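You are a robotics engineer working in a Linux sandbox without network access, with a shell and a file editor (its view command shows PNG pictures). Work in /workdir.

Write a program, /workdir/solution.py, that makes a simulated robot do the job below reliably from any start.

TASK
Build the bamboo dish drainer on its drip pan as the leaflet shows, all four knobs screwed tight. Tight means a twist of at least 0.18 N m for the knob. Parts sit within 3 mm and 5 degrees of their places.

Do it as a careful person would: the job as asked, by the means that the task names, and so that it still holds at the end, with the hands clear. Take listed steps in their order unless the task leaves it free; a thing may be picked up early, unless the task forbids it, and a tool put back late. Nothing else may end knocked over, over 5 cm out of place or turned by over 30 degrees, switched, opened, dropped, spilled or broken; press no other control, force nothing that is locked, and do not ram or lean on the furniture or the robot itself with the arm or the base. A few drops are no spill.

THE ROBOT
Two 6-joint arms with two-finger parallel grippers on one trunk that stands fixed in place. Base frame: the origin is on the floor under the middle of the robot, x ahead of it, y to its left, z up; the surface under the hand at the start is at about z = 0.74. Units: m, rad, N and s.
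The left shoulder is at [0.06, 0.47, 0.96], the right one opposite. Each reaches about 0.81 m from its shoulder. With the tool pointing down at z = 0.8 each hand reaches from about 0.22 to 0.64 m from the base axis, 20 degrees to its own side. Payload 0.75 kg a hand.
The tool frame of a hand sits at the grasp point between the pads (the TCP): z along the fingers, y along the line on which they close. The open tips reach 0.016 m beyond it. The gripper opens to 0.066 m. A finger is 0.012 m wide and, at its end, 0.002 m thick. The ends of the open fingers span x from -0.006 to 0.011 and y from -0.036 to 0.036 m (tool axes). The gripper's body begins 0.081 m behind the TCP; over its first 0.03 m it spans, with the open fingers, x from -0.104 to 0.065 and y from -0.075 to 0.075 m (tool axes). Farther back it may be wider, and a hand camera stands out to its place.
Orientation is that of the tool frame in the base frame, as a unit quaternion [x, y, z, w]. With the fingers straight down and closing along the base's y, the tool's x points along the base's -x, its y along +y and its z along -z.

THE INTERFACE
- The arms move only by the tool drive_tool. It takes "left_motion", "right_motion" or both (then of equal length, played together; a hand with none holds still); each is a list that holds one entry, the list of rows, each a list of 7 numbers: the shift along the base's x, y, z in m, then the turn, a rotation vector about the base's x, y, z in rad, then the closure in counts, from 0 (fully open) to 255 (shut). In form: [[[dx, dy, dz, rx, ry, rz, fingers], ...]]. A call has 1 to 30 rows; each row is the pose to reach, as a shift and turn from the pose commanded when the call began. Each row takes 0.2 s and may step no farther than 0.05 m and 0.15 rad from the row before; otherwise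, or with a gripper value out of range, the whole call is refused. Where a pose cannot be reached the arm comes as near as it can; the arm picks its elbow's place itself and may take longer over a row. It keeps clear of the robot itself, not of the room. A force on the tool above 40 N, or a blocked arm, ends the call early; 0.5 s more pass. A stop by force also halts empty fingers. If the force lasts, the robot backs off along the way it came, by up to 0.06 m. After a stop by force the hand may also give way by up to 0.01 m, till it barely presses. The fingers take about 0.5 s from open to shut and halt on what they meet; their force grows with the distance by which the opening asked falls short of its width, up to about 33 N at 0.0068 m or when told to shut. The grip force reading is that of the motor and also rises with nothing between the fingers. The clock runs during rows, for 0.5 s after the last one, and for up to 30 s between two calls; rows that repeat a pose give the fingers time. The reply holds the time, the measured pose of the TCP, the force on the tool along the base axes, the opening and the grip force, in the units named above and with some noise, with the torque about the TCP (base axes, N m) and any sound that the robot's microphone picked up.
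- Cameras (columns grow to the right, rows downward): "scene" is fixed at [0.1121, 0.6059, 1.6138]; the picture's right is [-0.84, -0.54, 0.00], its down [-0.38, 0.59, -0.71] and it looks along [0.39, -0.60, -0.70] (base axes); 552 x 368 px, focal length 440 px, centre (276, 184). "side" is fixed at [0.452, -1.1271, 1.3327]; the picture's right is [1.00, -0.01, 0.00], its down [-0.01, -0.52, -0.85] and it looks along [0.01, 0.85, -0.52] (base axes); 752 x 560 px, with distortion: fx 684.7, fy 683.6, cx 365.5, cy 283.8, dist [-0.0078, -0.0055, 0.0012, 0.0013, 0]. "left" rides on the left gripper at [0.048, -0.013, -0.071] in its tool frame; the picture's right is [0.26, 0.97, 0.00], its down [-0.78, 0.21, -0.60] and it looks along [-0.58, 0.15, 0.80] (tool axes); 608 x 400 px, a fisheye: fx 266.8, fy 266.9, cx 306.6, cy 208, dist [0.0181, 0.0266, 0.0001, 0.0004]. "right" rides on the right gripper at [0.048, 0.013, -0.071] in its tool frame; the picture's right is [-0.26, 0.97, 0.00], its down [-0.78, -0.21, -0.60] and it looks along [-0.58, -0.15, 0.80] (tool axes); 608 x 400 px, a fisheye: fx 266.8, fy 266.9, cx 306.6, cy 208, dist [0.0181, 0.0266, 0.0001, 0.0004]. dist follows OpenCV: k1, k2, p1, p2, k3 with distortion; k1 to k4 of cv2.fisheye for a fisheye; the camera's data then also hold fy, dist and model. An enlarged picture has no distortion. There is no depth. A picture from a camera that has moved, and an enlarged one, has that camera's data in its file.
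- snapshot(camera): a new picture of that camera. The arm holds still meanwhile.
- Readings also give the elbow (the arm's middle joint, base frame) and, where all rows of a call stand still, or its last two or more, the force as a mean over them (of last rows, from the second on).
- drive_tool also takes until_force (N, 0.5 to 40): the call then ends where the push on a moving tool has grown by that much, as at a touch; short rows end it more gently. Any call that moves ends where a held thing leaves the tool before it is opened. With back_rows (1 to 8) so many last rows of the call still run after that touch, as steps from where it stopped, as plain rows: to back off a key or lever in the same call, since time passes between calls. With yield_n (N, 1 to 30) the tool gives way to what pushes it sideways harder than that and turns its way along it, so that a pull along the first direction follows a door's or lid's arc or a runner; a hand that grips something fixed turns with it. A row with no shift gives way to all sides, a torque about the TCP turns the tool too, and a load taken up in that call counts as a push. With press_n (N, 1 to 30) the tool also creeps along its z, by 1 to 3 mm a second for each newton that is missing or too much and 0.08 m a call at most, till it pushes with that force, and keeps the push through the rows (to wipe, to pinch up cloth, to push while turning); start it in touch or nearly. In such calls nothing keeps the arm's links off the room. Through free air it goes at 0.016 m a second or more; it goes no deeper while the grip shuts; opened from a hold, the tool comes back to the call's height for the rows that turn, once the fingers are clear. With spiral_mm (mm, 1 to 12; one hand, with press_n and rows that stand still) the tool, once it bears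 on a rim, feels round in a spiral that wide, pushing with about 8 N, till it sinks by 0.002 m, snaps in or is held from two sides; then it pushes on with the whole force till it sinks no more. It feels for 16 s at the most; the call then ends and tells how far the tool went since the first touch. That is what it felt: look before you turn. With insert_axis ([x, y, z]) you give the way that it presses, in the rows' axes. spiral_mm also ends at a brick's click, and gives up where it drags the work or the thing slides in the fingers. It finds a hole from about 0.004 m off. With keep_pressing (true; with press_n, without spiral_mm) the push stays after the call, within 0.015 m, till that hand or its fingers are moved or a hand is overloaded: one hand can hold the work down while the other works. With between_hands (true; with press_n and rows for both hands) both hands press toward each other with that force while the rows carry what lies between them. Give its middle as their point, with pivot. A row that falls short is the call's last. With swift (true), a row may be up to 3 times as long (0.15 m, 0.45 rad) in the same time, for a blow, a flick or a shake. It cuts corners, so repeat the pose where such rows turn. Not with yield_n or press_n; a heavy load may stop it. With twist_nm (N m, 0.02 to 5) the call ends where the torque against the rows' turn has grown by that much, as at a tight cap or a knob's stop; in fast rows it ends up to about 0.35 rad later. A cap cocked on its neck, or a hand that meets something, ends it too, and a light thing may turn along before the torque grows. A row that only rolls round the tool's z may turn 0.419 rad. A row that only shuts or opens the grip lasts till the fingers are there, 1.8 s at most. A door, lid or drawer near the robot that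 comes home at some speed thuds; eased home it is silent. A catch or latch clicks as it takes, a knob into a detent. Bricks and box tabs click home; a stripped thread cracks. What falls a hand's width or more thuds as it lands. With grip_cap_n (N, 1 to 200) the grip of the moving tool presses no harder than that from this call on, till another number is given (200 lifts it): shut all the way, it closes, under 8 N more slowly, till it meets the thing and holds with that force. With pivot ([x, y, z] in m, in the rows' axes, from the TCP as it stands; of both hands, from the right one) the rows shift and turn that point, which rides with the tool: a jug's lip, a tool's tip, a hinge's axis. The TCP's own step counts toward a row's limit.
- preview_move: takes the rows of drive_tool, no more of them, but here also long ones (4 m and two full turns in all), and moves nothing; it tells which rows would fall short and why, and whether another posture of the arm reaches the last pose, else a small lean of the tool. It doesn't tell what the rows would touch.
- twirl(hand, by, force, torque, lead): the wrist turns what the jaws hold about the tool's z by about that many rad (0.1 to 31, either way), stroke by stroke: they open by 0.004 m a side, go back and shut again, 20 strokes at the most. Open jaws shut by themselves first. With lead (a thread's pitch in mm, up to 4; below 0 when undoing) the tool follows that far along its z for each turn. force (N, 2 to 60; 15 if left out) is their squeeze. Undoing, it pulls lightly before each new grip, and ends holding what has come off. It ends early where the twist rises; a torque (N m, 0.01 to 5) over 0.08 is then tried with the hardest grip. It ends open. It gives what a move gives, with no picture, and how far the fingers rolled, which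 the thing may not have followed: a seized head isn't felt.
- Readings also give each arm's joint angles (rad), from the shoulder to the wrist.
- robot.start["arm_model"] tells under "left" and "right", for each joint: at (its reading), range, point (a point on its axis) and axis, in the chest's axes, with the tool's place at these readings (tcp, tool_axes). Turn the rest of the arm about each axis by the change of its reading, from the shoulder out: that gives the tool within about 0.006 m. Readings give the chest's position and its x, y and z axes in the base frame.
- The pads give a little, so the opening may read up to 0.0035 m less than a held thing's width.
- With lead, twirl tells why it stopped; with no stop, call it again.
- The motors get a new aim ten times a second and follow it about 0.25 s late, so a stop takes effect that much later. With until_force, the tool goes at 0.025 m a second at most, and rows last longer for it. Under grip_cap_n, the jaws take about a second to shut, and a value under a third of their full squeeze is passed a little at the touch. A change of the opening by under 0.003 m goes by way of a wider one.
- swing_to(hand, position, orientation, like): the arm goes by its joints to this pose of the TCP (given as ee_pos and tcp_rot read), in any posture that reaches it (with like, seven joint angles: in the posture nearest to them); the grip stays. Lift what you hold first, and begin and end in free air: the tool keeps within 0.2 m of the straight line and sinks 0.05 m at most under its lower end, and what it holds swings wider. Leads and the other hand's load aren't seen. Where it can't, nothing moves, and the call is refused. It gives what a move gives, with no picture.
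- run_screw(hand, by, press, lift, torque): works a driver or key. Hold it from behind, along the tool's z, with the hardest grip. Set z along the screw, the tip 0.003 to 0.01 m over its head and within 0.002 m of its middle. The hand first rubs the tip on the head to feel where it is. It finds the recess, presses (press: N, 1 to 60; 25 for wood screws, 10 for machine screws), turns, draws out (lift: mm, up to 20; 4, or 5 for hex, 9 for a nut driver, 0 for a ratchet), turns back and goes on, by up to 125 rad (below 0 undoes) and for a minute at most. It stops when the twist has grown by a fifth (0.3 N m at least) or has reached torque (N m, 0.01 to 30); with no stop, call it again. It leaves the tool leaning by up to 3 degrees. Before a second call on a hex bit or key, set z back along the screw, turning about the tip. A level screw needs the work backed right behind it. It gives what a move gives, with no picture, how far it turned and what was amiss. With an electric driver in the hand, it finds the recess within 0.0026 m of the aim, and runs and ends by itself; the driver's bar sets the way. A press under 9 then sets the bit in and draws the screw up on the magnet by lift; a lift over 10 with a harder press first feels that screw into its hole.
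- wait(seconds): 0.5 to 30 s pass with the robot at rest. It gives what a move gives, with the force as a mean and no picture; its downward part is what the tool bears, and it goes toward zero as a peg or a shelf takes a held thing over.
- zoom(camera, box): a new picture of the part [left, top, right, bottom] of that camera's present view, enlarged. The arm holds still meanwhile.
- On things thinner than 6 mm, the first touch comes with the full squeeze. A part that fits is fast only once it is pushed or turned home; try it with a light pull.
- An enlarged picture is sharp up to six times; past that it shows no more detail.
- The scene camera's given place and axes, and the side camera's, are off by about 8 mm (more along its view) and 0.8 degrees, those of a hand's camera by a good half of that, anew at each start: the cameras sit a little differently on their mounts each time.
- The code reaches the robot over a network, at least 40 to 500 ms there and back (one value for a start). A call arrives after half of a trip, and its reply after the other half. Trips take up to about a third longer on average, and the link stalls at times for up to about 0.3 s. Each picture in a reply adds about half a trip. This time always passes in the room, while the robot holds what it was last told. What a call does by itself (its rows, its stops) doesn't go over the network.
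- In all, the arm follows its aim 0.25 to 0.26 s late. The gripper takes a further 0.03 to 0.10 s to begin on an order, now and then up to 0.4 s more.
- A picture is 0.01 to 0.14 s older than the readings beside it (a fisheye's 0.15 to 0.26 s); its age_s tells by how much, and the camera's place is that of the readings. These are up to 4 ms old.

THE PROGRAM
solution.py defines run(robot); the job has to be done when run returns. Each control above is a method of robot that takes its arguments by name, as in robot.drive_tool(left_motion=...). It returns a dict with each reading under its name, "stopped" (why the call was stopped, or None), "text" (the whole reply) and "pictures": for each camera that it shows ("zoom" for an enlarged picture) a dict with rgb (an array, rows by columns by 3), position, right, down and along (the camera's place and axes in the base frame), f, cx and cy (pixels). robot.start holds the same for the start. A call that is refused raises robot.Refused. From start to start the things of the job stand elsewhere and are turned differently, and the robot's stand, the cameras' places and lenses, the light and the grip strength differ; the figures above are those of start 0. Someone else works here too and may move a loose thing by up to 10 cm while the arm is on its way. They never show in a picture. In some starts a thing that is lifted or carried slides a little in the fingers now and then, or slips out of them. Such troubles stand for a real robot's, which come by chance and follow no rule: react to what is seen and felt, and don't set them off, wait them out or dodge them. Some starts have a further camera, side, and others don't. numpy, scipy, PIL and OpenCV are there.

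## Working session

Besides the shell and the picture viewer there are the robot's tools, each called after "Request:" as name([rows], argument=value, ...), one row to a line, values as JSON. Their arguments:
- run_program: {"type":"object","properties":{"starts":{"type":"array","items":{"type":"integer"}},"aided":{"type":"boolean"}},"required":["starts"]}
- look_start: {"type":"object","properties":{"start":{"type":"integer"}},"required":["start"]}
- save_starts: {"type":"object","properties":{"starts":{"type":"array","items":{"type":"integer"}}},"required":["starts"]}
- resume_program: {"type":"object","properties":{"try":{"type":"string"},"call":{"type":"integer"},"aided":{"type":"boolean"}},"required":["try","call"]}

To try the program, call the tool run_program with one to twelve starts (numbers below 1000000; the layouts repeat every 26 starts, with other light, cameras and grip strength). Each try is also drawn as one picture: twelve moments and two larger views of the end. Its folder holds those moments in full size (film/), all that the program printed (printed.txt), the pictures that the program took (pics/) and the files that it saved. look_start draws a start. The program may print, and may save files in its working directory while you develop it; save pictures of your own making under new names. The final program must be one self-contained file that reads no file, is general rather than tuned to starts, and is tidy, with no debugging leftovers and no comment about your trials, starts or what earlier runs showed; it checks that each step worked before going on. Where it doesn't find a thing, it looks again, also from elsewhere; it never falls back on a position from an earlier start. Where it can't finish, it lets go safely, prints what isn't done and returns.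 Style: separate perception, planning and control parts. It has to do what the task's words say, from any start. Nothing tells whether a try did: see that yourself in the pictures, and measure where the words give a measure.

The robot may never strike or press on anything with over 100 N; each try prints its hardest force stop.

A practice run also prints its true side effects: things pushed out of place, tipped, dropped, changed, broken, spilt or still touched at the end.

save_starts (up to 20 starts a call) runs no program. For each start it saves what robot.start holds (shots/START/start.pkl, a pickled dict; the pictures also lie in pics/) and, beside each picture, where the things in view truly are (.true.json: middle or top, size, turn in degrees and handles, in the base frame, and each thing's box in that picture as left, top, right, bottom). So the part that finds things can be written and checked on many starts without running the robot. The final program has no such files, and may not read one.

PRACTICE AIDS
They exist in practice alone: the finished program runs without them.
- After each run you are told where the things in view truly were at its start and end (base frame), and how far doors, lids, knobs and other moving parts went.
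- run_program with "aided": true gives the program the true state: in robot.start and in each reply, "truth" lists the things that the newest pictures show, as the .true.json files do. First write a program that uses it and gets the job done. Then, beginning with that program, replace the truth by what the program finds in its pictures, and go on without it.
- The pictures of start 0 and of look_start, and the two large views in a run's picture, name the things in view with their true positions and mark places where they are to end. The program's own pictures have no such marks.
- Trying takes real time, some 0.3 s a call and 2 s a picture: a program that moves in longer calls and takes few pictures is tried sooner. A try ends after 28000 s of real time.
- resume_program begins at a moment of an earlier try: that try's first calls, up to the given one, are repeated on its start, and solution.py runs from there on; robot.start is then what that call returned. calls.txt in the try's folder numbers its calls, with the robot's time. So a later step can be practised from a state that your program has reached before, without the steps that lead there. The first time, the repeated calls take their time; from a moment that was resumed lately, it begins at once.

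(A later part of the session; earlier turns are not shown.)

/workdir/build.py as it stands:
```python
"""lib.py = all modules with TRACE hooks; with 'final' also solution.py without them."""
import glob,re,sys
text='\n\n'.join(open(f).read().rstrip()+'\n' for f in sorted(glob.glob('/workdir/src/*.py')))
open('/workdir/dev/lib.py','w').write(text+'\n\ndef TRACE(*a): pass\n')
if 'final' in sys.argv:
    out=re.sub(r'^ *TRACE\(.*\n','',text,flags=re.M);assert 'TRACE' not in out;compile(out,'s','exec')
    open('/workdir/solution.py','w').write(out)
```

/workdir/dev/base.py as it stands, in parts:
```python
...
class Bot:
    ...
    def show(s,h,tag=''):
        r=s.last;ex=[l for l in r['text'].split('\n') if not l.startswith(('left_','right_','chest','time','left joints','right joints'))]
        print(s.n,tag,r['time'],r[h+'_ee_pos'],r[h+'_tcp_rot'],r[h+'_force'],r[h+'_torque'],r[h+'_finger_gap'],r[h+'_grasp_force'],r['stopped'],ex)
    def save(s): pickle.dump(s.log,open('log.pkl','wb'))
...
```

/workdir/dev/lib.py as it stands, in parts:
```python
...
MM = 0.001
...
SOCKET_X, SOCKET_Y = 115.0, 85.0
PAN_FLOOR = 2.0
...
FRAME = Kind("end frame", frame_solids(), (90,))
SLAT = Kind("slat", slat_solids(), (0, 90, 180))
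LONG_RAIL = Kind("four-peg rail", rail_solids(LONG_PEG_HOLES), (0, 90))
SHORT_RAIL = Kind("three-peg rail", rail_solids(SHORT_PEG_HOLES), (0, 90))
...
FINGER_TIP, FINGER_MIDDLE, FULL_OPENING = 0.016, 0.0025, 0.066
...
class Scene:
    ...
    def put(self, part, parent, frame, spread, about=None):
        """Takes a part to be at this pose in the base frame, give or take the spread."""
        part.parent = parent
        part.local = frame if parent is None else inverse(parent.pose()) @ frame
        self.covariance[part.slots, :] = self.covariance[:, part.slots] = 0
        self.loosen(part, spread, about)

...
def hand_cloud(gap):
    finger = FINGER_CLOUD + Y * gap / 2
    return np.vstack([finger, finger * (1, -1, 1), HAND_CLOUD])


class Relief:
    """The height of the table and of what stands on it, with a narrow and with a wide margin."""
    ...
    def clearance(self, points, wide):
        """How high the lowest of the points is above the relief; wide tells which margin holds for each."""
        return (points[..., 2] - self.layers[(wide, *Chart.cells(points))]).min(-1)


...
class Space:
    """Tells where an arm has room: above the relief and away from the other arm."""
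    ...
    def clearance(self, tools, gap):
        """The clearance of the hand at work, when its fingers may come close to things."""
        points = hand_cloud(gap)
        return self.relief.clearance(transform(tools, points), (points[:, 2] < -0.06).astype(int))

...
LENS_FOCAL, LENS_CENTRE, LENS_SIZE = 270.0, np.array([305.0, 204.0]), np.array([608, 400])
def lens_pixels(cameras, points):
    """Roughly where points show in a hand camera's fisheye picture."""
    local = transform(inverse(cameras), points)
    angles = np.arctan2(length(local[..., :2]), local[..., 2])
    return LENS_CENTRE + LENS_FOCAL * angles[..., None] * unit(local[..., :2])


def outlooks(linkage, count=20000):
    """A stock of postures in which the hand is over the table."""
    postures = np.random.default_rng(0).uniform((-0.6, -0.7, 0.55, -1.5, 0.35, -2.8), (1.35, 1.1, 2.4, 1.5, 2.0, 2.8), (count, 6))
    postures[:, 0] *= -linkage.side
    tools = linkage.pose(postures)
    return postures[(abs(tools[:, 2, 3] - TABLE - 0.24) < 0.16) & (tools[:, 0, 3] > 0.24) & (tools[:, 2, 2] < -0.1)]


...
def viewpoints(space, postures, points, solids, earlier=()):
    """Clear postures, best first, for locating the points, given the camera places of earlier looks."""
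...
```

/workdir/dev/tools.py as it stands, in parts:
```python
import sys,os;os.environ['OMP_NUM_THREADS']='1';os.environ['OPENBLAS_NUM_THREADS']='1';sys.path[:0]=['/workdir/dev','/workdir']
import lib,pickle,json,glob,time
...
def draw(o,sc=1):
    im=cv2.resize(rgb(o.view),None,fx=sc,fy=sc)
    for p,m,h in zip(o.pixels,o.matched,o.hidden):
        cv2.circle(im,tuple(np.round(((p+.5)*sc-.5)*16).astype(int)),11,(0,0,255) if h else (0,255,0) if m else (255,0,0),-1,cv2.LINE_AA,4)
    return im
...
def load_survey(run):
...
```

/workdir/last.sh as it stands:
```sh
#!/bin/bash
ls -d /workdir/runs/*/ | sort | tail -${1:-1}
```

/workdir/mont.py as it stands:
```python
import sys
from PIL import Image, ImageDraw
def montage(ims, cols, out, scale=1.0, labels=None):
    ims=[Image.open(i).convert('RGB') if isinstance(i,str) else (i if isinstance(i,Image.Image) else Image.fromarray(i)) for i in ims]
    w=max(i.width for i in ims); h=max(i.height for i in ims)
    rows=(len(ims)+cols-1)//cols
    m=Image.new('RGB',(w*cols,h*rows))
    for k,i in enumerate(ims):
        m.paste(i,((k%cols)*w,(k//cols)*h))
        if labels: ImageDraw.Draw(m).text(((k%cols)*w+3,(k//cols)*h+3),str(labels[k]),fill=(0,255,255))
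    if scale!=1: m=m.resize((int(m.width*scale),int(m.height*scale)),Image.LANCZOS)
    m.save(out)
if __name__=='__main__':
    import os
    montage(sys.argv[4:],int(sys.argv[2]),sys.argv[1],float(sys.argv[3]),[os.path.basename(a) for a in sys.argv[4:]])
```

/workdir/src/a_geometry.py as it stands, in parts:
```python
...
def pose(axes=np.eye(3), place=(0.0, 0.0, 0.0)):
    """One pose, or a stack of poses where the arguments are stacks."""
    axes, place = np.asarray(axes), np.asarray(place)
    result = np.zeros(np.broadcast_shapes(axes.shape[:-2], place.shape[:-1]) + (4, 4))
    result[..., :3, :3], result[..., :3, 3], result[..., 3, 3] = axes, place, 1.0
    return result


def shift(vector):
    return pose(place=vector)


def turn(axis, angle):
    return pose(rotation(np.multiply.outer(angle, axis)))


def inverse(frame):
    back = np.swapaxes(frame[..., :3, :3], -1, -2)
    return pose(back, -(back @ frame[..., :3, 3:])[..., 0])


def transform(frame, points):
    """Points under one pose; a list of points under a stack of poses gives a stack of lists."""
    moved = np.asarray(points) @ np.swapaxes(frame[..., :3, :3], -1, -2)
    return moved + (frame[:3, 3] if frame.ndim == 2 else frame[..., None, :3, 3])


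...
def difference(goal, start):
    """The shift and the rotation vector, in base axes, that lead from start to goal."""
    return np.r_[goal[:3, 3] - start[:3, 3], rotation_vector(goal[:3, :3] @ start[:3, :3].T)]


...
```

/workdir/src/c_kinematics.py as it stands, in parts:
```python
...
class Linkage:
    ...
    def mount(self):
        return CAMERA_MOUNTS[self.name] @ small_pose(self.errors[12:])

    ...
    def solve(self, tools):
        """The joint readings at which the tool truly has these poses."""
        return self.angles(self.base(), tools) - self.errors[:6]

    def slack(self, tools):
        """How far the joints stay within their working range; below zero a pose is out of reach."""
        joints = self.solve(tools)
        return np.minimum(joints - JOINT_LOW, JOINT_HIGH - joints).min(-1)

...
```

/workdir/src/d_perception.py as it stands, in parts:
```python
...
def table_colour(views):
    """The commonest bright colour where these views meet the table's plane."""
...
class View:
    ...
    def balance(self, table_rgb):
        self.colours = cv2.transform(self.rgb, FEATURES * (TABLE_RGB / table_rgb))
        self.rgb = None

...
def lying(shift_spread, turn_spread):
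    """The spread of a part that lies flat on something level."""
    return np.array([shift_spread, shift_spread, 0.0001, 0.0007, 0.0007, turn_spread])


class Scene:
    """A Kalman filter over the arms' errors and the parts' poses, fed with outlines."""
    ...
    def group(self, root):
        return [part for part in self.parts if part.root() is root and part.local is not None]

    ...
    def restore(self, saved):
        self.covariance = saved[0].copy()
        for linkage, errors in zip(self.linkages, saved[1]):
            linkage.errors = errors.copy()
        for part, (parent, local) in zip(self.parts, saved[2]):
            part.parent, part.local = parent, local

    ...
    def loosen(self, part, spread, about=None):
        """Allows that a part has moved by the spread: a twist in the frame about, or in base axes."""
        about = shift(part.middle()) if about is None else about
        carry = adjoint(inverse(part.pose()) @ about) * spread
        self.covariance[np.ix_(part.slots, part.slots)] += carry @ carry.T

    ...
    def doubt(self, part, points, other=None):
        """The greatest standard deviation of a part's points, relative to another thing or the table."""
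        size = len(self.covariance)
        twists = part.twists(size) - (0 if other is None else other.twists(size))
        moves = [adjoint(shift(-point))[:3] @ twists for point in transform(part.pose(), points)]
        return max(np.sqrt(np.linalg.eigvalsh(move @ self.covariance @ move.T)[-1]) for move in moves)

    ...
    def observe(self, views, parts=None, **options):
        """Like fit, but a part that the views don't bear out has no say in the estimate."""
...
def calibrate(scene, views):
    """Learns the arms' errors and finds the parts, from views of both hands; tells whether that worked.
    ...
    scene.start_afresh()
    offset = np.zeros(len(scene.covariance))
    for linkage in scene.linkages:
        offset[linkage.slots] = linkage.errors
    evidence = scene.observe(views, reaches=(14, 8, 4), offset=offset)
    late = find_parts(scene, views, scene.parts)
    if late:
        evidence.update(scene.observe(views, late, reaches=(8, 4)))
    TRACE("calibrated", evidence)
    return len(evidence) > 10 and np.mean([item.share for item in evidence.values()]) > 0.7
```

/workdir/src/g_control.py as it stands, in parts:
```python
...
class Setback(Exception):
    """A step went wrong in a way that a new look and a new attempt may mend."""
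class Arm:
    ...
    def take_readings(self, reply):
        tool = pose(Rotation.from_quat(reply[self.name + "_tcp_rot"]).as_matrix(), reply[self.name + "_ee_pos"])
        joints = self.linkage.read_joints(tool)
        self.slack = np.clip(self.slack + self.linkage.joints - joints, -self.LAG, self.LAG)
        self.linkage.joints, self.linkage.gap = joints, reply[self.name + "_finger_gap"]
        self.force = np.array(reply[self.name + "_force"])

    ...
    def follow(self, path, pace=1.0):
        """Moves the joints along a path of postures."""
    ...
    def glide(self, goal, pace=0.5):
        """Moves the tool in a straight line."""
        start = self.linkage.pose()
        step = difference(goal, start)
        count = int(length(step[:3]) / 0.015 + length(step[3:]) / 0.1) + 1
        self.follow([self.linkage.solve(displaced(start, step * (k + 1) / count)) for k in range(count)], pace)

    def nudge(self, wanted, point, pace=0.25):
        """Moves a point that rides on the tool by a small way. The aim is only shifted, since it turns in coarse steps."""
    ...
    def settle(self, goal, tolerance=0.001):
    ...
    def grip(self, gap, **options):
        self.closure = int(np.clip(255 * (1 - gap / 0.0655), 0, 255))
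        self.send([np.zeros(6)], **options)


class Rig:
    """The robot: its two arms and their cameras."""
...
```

```bash
cd /workdir && cat > src/f_grasps.py <<'E'
# ======================================================================================
# Planning: grasps
# ======================================================================================

@dataclass
class Grasp:
    """The tool's pose in a part's frame, the width it meets, and how poor a hold that is."""
    tool: np.ndarray
    width: float
    cost: float

    @property
    def opening(self):
        return self.width + 0.012


def grasps_at(point, facing, depth, width, tilts, cost=0.0):
    """Grasps about a point, in millimetres. Untilted, they come down the z axis of facing and close along its y axis;
    the tips reach depth below the point."""
    result = []
    for tilt, flip in itertools.product(np.radians(tilts), (0, np.pi)):
        beyond = np.clip((depth - 4.5 * abs(np.sin(tilt))) / max(np.cos(tilt), 0.1), 0, depth) * MM
        tool = (shift(np.array(point) * MM) @ facing @ turn(Y, np.pi + tilt) @ turn(Z, flip)
                @ shift([-FINGER_MIDDLE, 0, beyond - FINGER_TIP]))
        result.append(Grasp(tool, width * MM, cost + tilt ** 2))
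    return result


def bar_grasps(width, height):
    result = []
    for x, quarter in itertools.product(range(-90, 91, 30), range(4)):
        across, down = (height, width) if quarter % 2 else (width, height)
        result += grasps_at((x, 0, height / 2), turn(X, quarter * np.pi / 2), down / 2 - 2.5, across,
                            range(-36, 37, 12), (x / 80) ** 2)
    return result


def frame_grasps():
    return [grasp for x in (-SOCKET_Y, SOCKET_Y)
            for grasp in grasps_at((x, 0, 70), turn(Z, np.pi / 2), 9, 20, (-60, -52, -45, 45, 52, 60))]


GRASPS = {SLAT: bar_grasps(12, 16), LONG_RAIL: bar_grasps(22, 14), SHORT_RAIL: bar_grasps(22, 14), FRAME: frame_grasps()}
E
cat >> src/g_control.py <<'E'


class Workshop:
    """Joins the robot to the scene: moves that keep clear of things, and looks that update the scene."""

    PARKED = np.array([-0.2, -0.35, 1.95, 0.0, 1.4, 0.0])
    SURVEY = np.array([
        (0.06, 0.12, 1.76, 0.18, 0.67, 2.6), (0.42, 0.22, 1.97, 1.1, 0.35, 1.45), (0.75, 0.0, 1.9, 0.62, 0.81, 1.4),
        (-0.64, 0.13, 1.83, 0.72, 1.03, 1.0), (0.45, 0.32, 1.51, 0.59, 1.12, 0.7), (0.34, 0.32, 1.29, 0.2, 1.58, 0.0),
        (-0.53, 0.05, 1.98, 0.35, 1.43, -1.2), (0.58, -0.24, 2.45, -0.48, 0.43, -2.2)])
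    WIDE = (110, 10, 500, 390)

    def __init__(self, robot):
        self.rig = Rig(robot)
        self.arms = self.rig.arms
        self.scene = Scene([arm.linkage for arm in self.arms])
        self.outlooks = {arm: outlooks(arm.linkage) for arm in self.arms}
        self.table_rgb = {}
        self.fixtures = []

    @staticmethod
    def mirrored(arm, posture):
        return posture * np.where((1, 0, 0, 1, 0, 1), -arm.linkage.side, 1)

    def held(self, arm):
        return next((part for part in self.scene.parts if part.parent is arm.linkage), None)

    def space(self, arm, without=()):
        carried = [self.held(each) for each in self.arms]
        relief = Relief(self.scene.solids([*without, *carried]) + self.fixtures)
        return Space(arm.linkage, relief, self.rig.other(arm).linkage, self.held(arm))

    def travel(self, arm, posture, pace=1.0, insist=True):
        path = self.space(arm).path(posture)
        if path is None and insist:
            self.park(self.rig.other(arm), False)
            path = self.space(arm).path(posture)
        if path is None:
            raise Setback(f"the {arm.name} arm has no clear path")
        arm.follow(path, pace)

    def park(self, arm, insist=True):
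        self.travel(arm, np.r_[self.mirrored(arm, self.PARKED)[:5], arm.linkage.joints[5]], insist=insist)

    def survey(self):
        views = []
        for arm in self.arms:
            self.park(self.rig.other(arm))
            own = []
            for posture in self.mirrored(arm, self.SURVEY):
                self.travel(arm, np.minimum(posture, (0.15, 9, 9, 9, 9, 9)) if arm.linkage.side > 0 else posture)
                own.append(self.rig.picture(arm, self.WIDE))
            self.table_rgb[arm] = table_colour(own)
            for view in own:
                view.balance(self.table_rgb[arm])
            views += own
        return views

    def picture(self, arm, points, margin=14):
        """A view enlarged to what the camera sees of the points."""
        pixels = np.clip(lens_pixels(arm.linkage.pose() @ arm.linkage.mount(), points), (50, 0), (558, 400))
        low, high = pixels.min(0) - margin, pixels.max(0) + margin
        middle, half = (low + high) / 2, np.maximum((high - low) / 2, 50)
        view = self.rig.picture(arm, np.clip([middle - half, middle + half], 0, LENS_SIZE).ravel())
        view.balance(self.table_rgb[arm])
        return view

    def go_and_see(self, arm, points, parts, earlier=()):
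        """Brings the camera to where it sees the points, which lie on the parts, best."""
        other = self.rig.other(arm).linkage
        solids = other.solids(other.joints, other.gap) + self.scene.solids(parts)
        space = self.space(arm)
        for posture in itertools.islice(viewpoints(space, self.outlooks[arm], points, solids, earlier), 8):
            if np.array_equal(posture, arm.linkage.joints):
                return
            path = space.path(posture)
            if path is not None:
                return arm.follow(path)
E
cat > dev/harness.py <<'E'
"""Dev harness: tracing, overlay pictures, state pickles for resume_program."""
from tools import *
import traceback
class H: n=0;t=0;fits=0;last=None;verbose=1;pics=1;reply=None
SKIP=('left_','right_','chest','time','left joints','right joints','truth')
def trace(tag,*a):
    if tag=='call':
        H.n+=1;c,k,r=a
        if 'time' in r: H.t=r['time'];H.reply=r
        H.truth=r.get('truth')
        ex=[l for l in r['text'].split('\n') if not l.startswith(SKIP)] if c!='zoom' else []
        if ex or r['stopped']: print(f'   [{H.n} {H.t}] {c}',r['stopped'],ex,flush=True)
    elif tag=='fit': H.last=a[0]
    elif tag=='settle' and H.verbose>1: print(f'   [{H.n}] settle',(a[1]*1e3).round(1))
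    elif tag=='follow' and H.verbose>2: print(f'   [{H.n}] follow err',((a[1]-a[0].linkage.joints)*1e3).round())
lib.TRACE=trace
def overlay(name=''):
    if H.last: montage([draw(o) for o in H.last[:4]],len(H.last[:4]),f'ov_{H.n:04d}{name}.jpg')
def save(w,name):
    r=w.rig.robot;w.rig.robot=None;pickle.dump((w,H.n),open(f'state_{name}.pkl','wb'));w.rig.robot=r;print('SAVED',name,'call',H.n,'t',H.t,flush=True)
def load(robot,path):
    w,H.n=pickle.load(open(path,'rb'));w.rig.robot=robot
    for a in w.arms: a.take_readings(robot.start)
    return w
def ev(e): return ' '.join(f'{p.kind.name.split()[-1]}:{v.points}/{v.share:.2f}' for p,v in e.items() if v.points)
def mm(v): return (np.array(v)*1e3).round(1)
E
cat > dev/exp.py <<'E'
from harness import *
def begin(robot):
    w=Workshop(robot);V=w.survey();print('calibrated',calibrate(w.scene,V),[str(p) for p in w.scene.parts if not p.located]);save(w,'survey');return w
def seat(x,y,z,yaw=0): return shift(np.array([x,y,z])*MM)@turn(Z,yaw)
def choose(w,arm,part,goal,G=None,spins=(0,np.pi)):
    G=G or GRASPS[part.kind];T=np.array([g.tool for g in G]);sp=w.space(arm,[part]);best=[]
    def ok(P): return (arm.linkage.slack(P@T)>0)&(arm.linkage.slack(shift(.05*Z)@P@T)>0)&(sp.clearance(P@T,G[0].opening)>0)
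    for s0 in (spins if part.kind.is_round else (0,)):
      a=ok(part.pose()@turn(Z,s0))
      for s in spins:
        for i in np.flatnonzero(a&ok(goal@turn(Z,s))): best.append((G[i].cost-.2*min(arm.linkage.slack(goal@turn(Z,s)@T[i]),.4)-.1*min(arm.linkage.slack(part.pose()@turn(Z,s0)@T[i]),.4),i,s0,s))
    c,i,s0,s=min(best);print('grasp',len(best),c,mm(T[i][:3,3]),T[i][:3,2],arm.linkage.solve(part.pose()@turn(Z,s0)@T[i]),arm.linkage.solve(goal@turn(Z,s)@T[i]))
    if s0: w.scene.put(part,part.parent,part.pose()@turn(Z,s0),np.r_[.001,.001,.0003,.005,.005,0])
    return G[i],s
def look(w,shots,parts=None,**k):
    V=[w.picture(a,p) for a,p in shots];e=w.scene.observe(V,parts,**k);overlay();print(f'  [{H.n}] look',ev(e));return V
def bounds(p): return transform(p.pose(),p.kind.bounds)
def pick(w,arm,part,g,lift=.05):
    S=w.scene;L=arm.linkage;tool=lambda:part.pose()@g.tool
    w.travel(arm,L.solve(shift(.05*Z)@tool()));arm.grip(g.opening+.006)
    S.loosen(part,lying(.002,.01*(not part.kind.is_round)));look(w,[(arm,bounds(part))])
    arm.glide(shift(.012*Z)@tool());arm.settle(tool());arm.grip(0);print('gap',L.gap,H.reply[arm.name+'_grasp_force'])
    S.put(part,L,part.pose(),np.r_[[.002]*3,[.04]*3]);l0=part.local
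    arm.glide(shift(lift*Z)@L.pose());print('lifted gap',L.gap,arm.force);look(w,[(arm,bounds(part))]);print('in hand moved',mm(difference(part.pose(),L.pose()@l0)))
def hover(w,arm,part,local,h,keys):
    S=w.scene;L=arm.linkage;o=w.rig.other(arm)
    w.travel(arm,L.solve(shift((h+.02)*Z)@S.pan.pose()@local@inverse(part.local)));eyes=[]
    for dz in (.012,.006):
        P=transform(S.pan.pose()@local,keys)+h*Z;w.go_and_see(o,P,[part]+S.group(S.pan),eyes);l0=part.local
        S.loosen(part,np.r_[[.002]*3,[.03]*3]);S.loosen(S.pan,lying(.001,.005));Q=np.vstack([bounds(part),transform(S.pan.pose()@local,part.kind.bounds)-.02*Z])
        V=look(w,[(o,Q),(arm,Q)]);eyes.append(V[0].pose()[:3,3]);print('in hand moved',mm(difference(part.pose(),L.pose()@l0)),'doubt',mm(S.doubt(part,keys,S.pan)),'eye',eyes[-1]-P.mean(0))
        arm.glide(shift((h+dz)*Z)@S.pan.pose()@local@inverse(part.local));print('err',err(w,part,local))
def err(w,part,local): return mm(difference(part.pose(),w.scene.pan.pose()@local))
def lower(w,arm,part,local,hs):
    for h in hs:
        e=difference(shift(h*Z)@w.scene.pan.pose()@local,part.pose());arm.nudge(e[:3],part.pose()[:3,3]);print(f'  [{H.n}] to',h,'err',err(w,part,local),arm.force)
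E
cat > solution.py <<'E'
import sys; sys.path.insert(0,'/workdir/dev')
from exp import *
def run(robot):
    H.verbose=3;w=begin(robot);S=w.scene;R,L=w.arms
    part=max((p for p in S.parts if p.kind is FRAME),key=lambda p:p.middle()[1])
    sx=np.sign(S.pan.pose()[1,0]);local=seat(sx*115,0,PAN_FLOOR,np.pi/2)
    g,s=choose(w,R,part,S.pan.pose()@local);local=local@turn(Z,s)
    pick(w,R,part,g);keys=np.array([(-.085,0,0),(.085,0,0)])
    hover(w,R,part,local,.024,keys);w.x=part,local,g;save(w,'hover')
    lower(w,R,part,local,(.028,.026,.022,.016,.008,0,-.002))
    Q=np.vstack([bounds(part)]);S.loosen(part,np.r_[[.002]*3,[.03]*3]);look(w,[(L,Q),(R,Q)]);print(err(w,part,local))
    R.grip(g.opening);S.put(part,S.pan,part.pose(),np.r_[[.003]*3,[.03]*3]);look(w,[(L,Q),(R,Q)]);print(err(w,part,local));save(w,'placed')
E
python3 build.py; cd dev; python3 - <<'E'
from exp import *
class R: pass
r=R();r.start=pickle.load(open('/workdir/shots/2/start.pkl','rb'));t=time.time();w=Workshop(r);print(time.time()-t,len(w.outlooks[w.arms[0]]),len(hand_cloud(0)))
s,V,tr=load_survey('/workdir/runs/010_start2');sv=pickle.load(open('/workdir/runs/010_start2/scene.pkl','rb'));w.scene.restore(sv);S=w.scene;R,L=w.arms
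t=time.time();sp=w.space(R);print(time.time()-t)
part=max((p for p in S.parts if p.kind is FRAME),key=lambda p:p.middle()[1])
sx=np.sign(S.pan.pose()[1,0]);local=seat(sx*115,0,PAN_FLOOR,np.pi/2)
g,s=choose(w,R,part,S.pan.pose()@local);t=time.time();p=sp.path(R.linkage.solve(shift(.05*Z)@part.pose()@g.tool));print(len(p),time.time()-t)
P=transform(S.pan.pose()@local,[(-.085,0,0),(.085,0,0)])+.03*Z;t=time.time();q=next(viewpoints(w.space(L),w.outlooks[L],P,R.linkage.solids(None,0)));print(q,(L.linkage.pose(q)@L.linkage.mount())[:3,3],P,time.time()-t)
E
```

```text
0.1371777057647705 6184 642
0.022897005081176758
grasp 2 0.5561391445525953 [85.   7.3 73.7] [-0.    -0.707 -0.707] [-0.161  1.13   0.902  0.849  1.27  -1.971] [0.63  0.717 1.523 1.156 0.583 1.438]
33 0.005764484405517578
[-0.817  0.816  0.738  0.015  1.167 -1.355] [ 0.443 -0.002  1.016] [[ 0.464 -0.04   0.772]
 [ 0.632 -0.061  0.773]] 0.05206131935119629
```

Request:
run_program(starts=[2], aided=true)

```text
start 2: the program ran to its end; ended at 115 s after 64 calls; force stops 0; side effects: none; picture: runs/014_start2/film.png
truly, at the start (base frame, m): drip pan middle [0.541, -0.16, 0.753], turned -96.0 degrees; end frame middle [0.554, -0.39, 0.75], turned -94.0 degrees; end frame middle [0.618, -0.562, 0.75], turned -91.0 degrees; slat middle [0.523, 0.027, 0.748], turned -3.0 degrees; slat middle [0.506, 0.07, 0.748], turned 0.0 degrees; slat middle [0.514, 0.108, 0.748], turned 4.0 degrees; slat middle [0.509, 0.153, 0.748], turned -3.0 degrees; slat middle [0.503, 0.195, 0.748], turned 2.0 degrees; four-peg rail middle [0.413, 0.328, 0.747], turned 18.0 degrees; long peg middle [0.385, -0.41, 0.803], turned -97.0 degrees; long peg middle [0.38, -0.451, 0.803], turned -97.0 degrees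; long peg middle [0.375, -0.493, 0.803], turned -97.0 degrees; long peg middle [0.37, -0.535, 0.803], turned -97.0 degrees; three-peg rail middle [0.333, -0.074, 0.747], turned -92.0 degrees; short peg middle [0.341, -0.425, 0.786], turned -97.0 degrees; short peg middle [0.336, -0.467, 0.786], turned -97.0 degrees
truly, at the end (base frame, m): drip pan middle [0.541, -0.16, 0.753], turned -96.0 degrees; end frame middle [0.554, -0.045, 0.8], turned 83.0 degrees; end frame middle [0.618, -0.562, 0.75], turned -91.0 degrees; slat middle [0.523, 0.027, 0.748], turned -3.0 degrees; slat middle [0.506, 0.07, 0.748], turned 0.0 degrees; slat middle [0.514, 0.108, 0.748], turned 4.0 degrees; slat middle [0.509, 0.153, 0.748], turned -3.0 degrees; slat middle [0.503, 0.195, 0.748], turned 2.0 degrees; four-peg rail middle [0.413, 0.328, 0.747], turned 18.0 degrees; long peg middle [0.385, -0.41, 0.803], turned -97.0 degrees; long peg middle [0.38, -0.451, 0.803], turned -97.0 degrees; long peg middle [0.375, -0.493, 0.803], turned -97.0 degrees; long peg middle [0.37, -0.535, 0.803], turned -97.0 degrees; three-peg rail middle [0.333, -0.074, 0.747], turned -92.0 degrees; short peg middle [0.341, -0.425, 0.786], turned -97.0 degrees; short peg middle [0.336, -0.467, 0.786], turned -97.0 degrees
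-1. -11.   1.]
   [29] follow err [-5. -8.  3.  2. 10. -1.]
   [31] follow err [ 2.  6. -0. -1. -5. -0.]
   [33] follow err [-3.  0.  2.  6. -3. -9.]
calibrated True []
SAVED survey call 34 t 60.8
grasp 2 0.5559230313504955 [85.   7.3 73.7] [-0.    -0.707 -0.707] [-0.162  1.129  0.902  0.85   1.271 -1.973] [0.63  0.716 1.524 1.157 0.584 1.435]
   [35] follow err [ 3. 12. -9. -0. -7. -1.]
  [37] look pan:54/0.25 rail:6/0.27 frame:175/0.87 slat:3/1.00 slat:1/1.00 knob:1/1.00
   [38] follow err [ 0. -8. 10. -3.  1. -4.]
   [38] settle [ -1.8   0.1 -10.7  -1.5   1.    5.1]
   [39] settle [-1.5 -0.2  0.   1.3 15.4 -0.3]
   [40] settle [-0.  -0.6 -0.  -4.1  4.3  1.3]
gap 0.0186 33.1
   [42] follow err [ 1. -9. -8.  1.  5.  5.]
lifted gap 0.0186 [ 9.8 -1.4 -4. ]
  [43] look pan:38/0.16 rail:4/0.79 frame:104/0.90
in hand moved [-0.6  0.3 -0.7 -6.7 -3.6 -0.7]
   [44] follow err [ -5.   1.  24.  27. -17. -39.]
   [45] follow err [ 6.  2. -5. -2.  4. 10.]
  [47] look pan:162/0.97 rail:13/1.00 rail:41/0.88 frame:251/0.91 slat:82/0.88 slat:249/0.99 slat:102/0.98 slat:329/0.88 slat:349/0.88 knob:15/0.93
in hand moved [-1.  -1.2  0.6 -2.7  5.7 -4.5] doubt 0.5 eye [0.01  0.088 0.254]
   [48] follow err [ 5.  3. -3. -3. -1.  5.]
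err [ 1.5 -2.3 37.   1.2 -1.6 -1.9]
   [49] follow err [ -7.  -6.   2.  10.  -6. -14.]
  [51] look pan:144/0.80 rail:5/0.80 frame:4/1.00 frame:275/0.92 slat:69/0.91 slat:108/0.97 slat:92/0.93 slat:136/0.99 slat:289/0.87 knob:6/1.00
in hand moved [ 0.6 -0.1 -0.  -0.6 -8.   2.1] doubt 0.5 eye [-0.125  0.155  0.127]
   [52] follow err [-0. -2. -2. -5.  3. 10.]
err [ 0.   0.1 28.9 -0.4 -3.5  3. ]
SAVED hover call 52 t 103.2
  [53] to 0.028 err [-1.1  1.7 28.4  5.9 -6.4  9.8] [0.6 0.6 1.4]
  [54] to 0.026 err [ 0.3 -0.9 25.6  8.4 -9.8  7.2] [0.7 0.4 1.6]
  [55] to 0.022 err [  0.3   0.1  21.6   9.4 -11.    2.3] [ 0.9 -0.3  0.6]
  [56] to 0.016 err [  0.9   1.1  18.9  11.  -18.2   8.8] [-0.2 -0.8  2.6]
  [57] to 0.008 err [ -0.2   1.1   8.6  14.7 -21.9  18.7] [0.5 1.  2.8]
  [58] to 0 err [  0.7   0.8   3.4  20.7 -17.8  11.5] [-0.4 -0.6  6.4]
  [59] to -0.002 err [  1.4   1.2   2.8  31.  -15.8   5. ] [-1.1 -1.5  9.6]
  [61] look pan:155/0.92 frame:15/1.00 frame:284/0.95 slat:56/0.74 slat:107/0.95 slat:83/0.84 slat:124/0.96 slat:226/0.88
[  1.2  -1.6   2.9 -14.9 -12.2   2.6]
  [64] look pan:177/0.93 frame:16/1.00 frame:320/0.96 slat:58/0.82 slat:107/0.97 slat:85/0.87 slat:124/0.96 slat:229/0.95
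[ 0.8 -0.5  2.   0.7  1.7 -4.2]
SAVED placed call 64 t 113.5
```

```bash
cd /workdir && cat $(./last.sh)printed.txt | head -60
```

```text
   [1] follow err [ 3. -9. 11. -5. -5.  5.]
   [2] follow err [ -0.  -1.  -5. -10.   9.  13.]
   [4] follow err [ -6.   9.  -6.  17.   8. -19.]
   [6] follow err [-0.  0. -6.  4.  5. -4.]
   [8] follow err [ -5.  -4.  10.  -1.  -3. -12.]
   [10] follow err [  3.  10. -22.  -5.   6.  16.]
   [12] follow err [  3. -15.  25.  -6.  -9.  -8.]
   [14] follow err [-8. 14. -8.  5.  3. -5.]
   [16] follow err [ 3. -2. -1. -1. -2.  1.]
   [18] follow err [  6.   6. -10.  -0.  10.  16.]
   [19] follow err [ -4.   4. -17.   8.  10. -14.]
   [21] follow err [ 4. -4.  4.  8.  4. -6.]
   [23] follow err [ 4.  5. -6. -2.  3.  9.]
   [25] follow err [-5. -5.  9.  0. -1.  2.]
   [27] follow err [  5.   2.   2.  -1. -11.   1.]
   [29] follow err [-5. -8.  3.  2. 10. -1.]
   [31] follow err [ 2.  6. -0. -1. -5. -0.]
   [33] follow err [-3.  0.  2.  6. -3. -9.]
calibrated True []
SAVED survey call 34 t 60.8
grasp 2 0.5559230313504955 [85.   7.3 73.7] [-0.    -0.707 -0.707] [-0.162  1.129  0.902  0.85   1.271 -1.973] [0.63  0.716 1.524 1.157 0.584 1.435]
   [35] follow err [ 3. 12. -9. -0. -7. -1.]
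  [37] look pan:54/0.25 rail:6/0.27 frame:175/0.87 slat:3/1.00 slat:1/1.00 knob:1/1.00
   [38] follow err [ 0. -8. 10. -3.  1. -4.]
   [38] settle [ -1.8   0.1 -10.7  -1.5   1.    5.1]
   [39] settle [-1.5 -0.2  0.   1.3 15.4 -0.3]
   [40] settle [-0.  -0.6 -0.  -4.1  4.3  1.3]
gap 0.0186 33.1
   [42] follow err [ 1. -9. -8.  1.  5.  5.]
lifted gap 0.0186 [ 9.8 -1.4 -4. ]
  [43] look pan:38/0.16 rail:4/0.79 frame:104/0.90
in hand moved [-0.6  0.3 -0.7 -6.7 -3.6 -0.7]
   [44] follow err [ -5.   1.  24.  27. -17. -39.]
   [45] follow err [ 6.  2. -5. -2.  4. 10.]
  [47] look pan:162/0.97 rail:13/1.00 rail:41/0.88 frame:251/0.91 slat:82/0.88 slat:249/0.99 slat:102/0.98 slat:329/0.88 slat:349/0.88 knob:15/0.93
in hand moved [-1.  -1.2  0.6 -2.7  5.7 -4.5] doubt 0.5 eye [0.01  0.088 0.254]
   [48] follow err [ 5.  3. -3. -3. -1.  5.]
err [ 1.5 -2.3 37.   1.2 -1.6 -1.9]
   [49] follow err [ -7.  -6.   2.  10.  -6. -14.]
  [51] look pan:144/0.80 rail:5/0.80 frame:4/1.00 frame:275/0.92 slat:69/0.91 slat:108/0.97 slat:92/0.93 slat:136/0.99 slat:289/0.87 knob:6/1.00
in hand moved [ 0.6 -0.1 -0.  -0.6 -8.   2.1] doubt 0.5 eye [-0.125  0.155  0.127]
   [52] follow err [-0. -2. -2. -5.  3. 10.]
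err [ 0.   0.1 28.9 -0.4 -3.5  3. ]
SAVED hover call 52 t 103.2
  [53] to 0.028 err [-1.1  1.7 28.4  5.9 -6.4  9.8] [0.6 0.6 1.4]
  [54] to 0.026 err [ 0.3 -0.9 25.6  8.4 -9.8  7.2] [0.7 0.4 1.6]
  [55] to 0.022 err [  0.3   0.1  21.6   9.4 -11.    2.3] [ 0.9 -0.3  0.6]
  [56] to 0.016 err [  0.9   1.1  18.9  11.  -18.2   8.8] [-0.2 -0.8  2.6]
  [57] to 0.008 err [ -0.2   1.1   8.6  14.7 -21.9  18.7] [0.5 1.  2.8]
  [58] to 0 err [  0.7   0.8   3.4  20.7 -17.8  11.5] [-0.4 -0.6  6.4]
  [59] to -0.002 err [  1.4   1.2   2.8  31.  -15.8   5. ] [-1.1 -1.5  9.6]
  [61] look pan:155/0.92 frame:15/1.00 frame:284/0.95 slat:56/0.74 slat:107/0.95 slat:83/0.84 slat:124/0.96 slat:226/0.88
[  1.2  -1.6   2.9 -14.9 -12.2   2.6]
  [64] look pan:177/0.93 frame:16/1.00 frame:320/0.96 slat:58/0.82 slat:107/0.97 slat:85/0.87 slat:124/0.96 slat:229/0.95
[ 0.8 -0.5  2.   0.7  1.7 -4.2]
SAVED placed call 64 t 113.5
```

```bash
cd /workdir && d=$(./last.sh); python3 - <<E
from mont import montage
from PIL import Image
import glob
ims=[]
for f in sorted(glob.glob('$d/ov_*.jpg')):
    im=Image.open(f);ims+=[im.crop((k*608,0,k*608+608,608)) for k in range(im.width//608)]
montage(ims,4,'pics/m1.png',.75)
E
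cat > ov.py <<'E'
import sys,glob
from mont import montage
from PIL import Image
d=sys.argv[1];lo,hi=int(sys.argv[2]),int(sys.argv[3]);ims=[];lab=[]
for f in sorted(glob.glob(d+'/ov_*.jpg')):
    n=int(f.split('ov_')[1][:4])
    if lo<=n<=hi:
        im=Image.open(f)
        for k in range(im.width//608): ims.append(im.crop((k*608,0,k*608+608,608)));lab.append(n)
ims=ims[:12];montage(ims,min(len(ims),3 if len(ims)<7 else 4),'/workdir/pics/m1.png',float(sys.argv[4]) if len(sys.argv)>4 else .7,lab)
E
```

```text
(no output)
```

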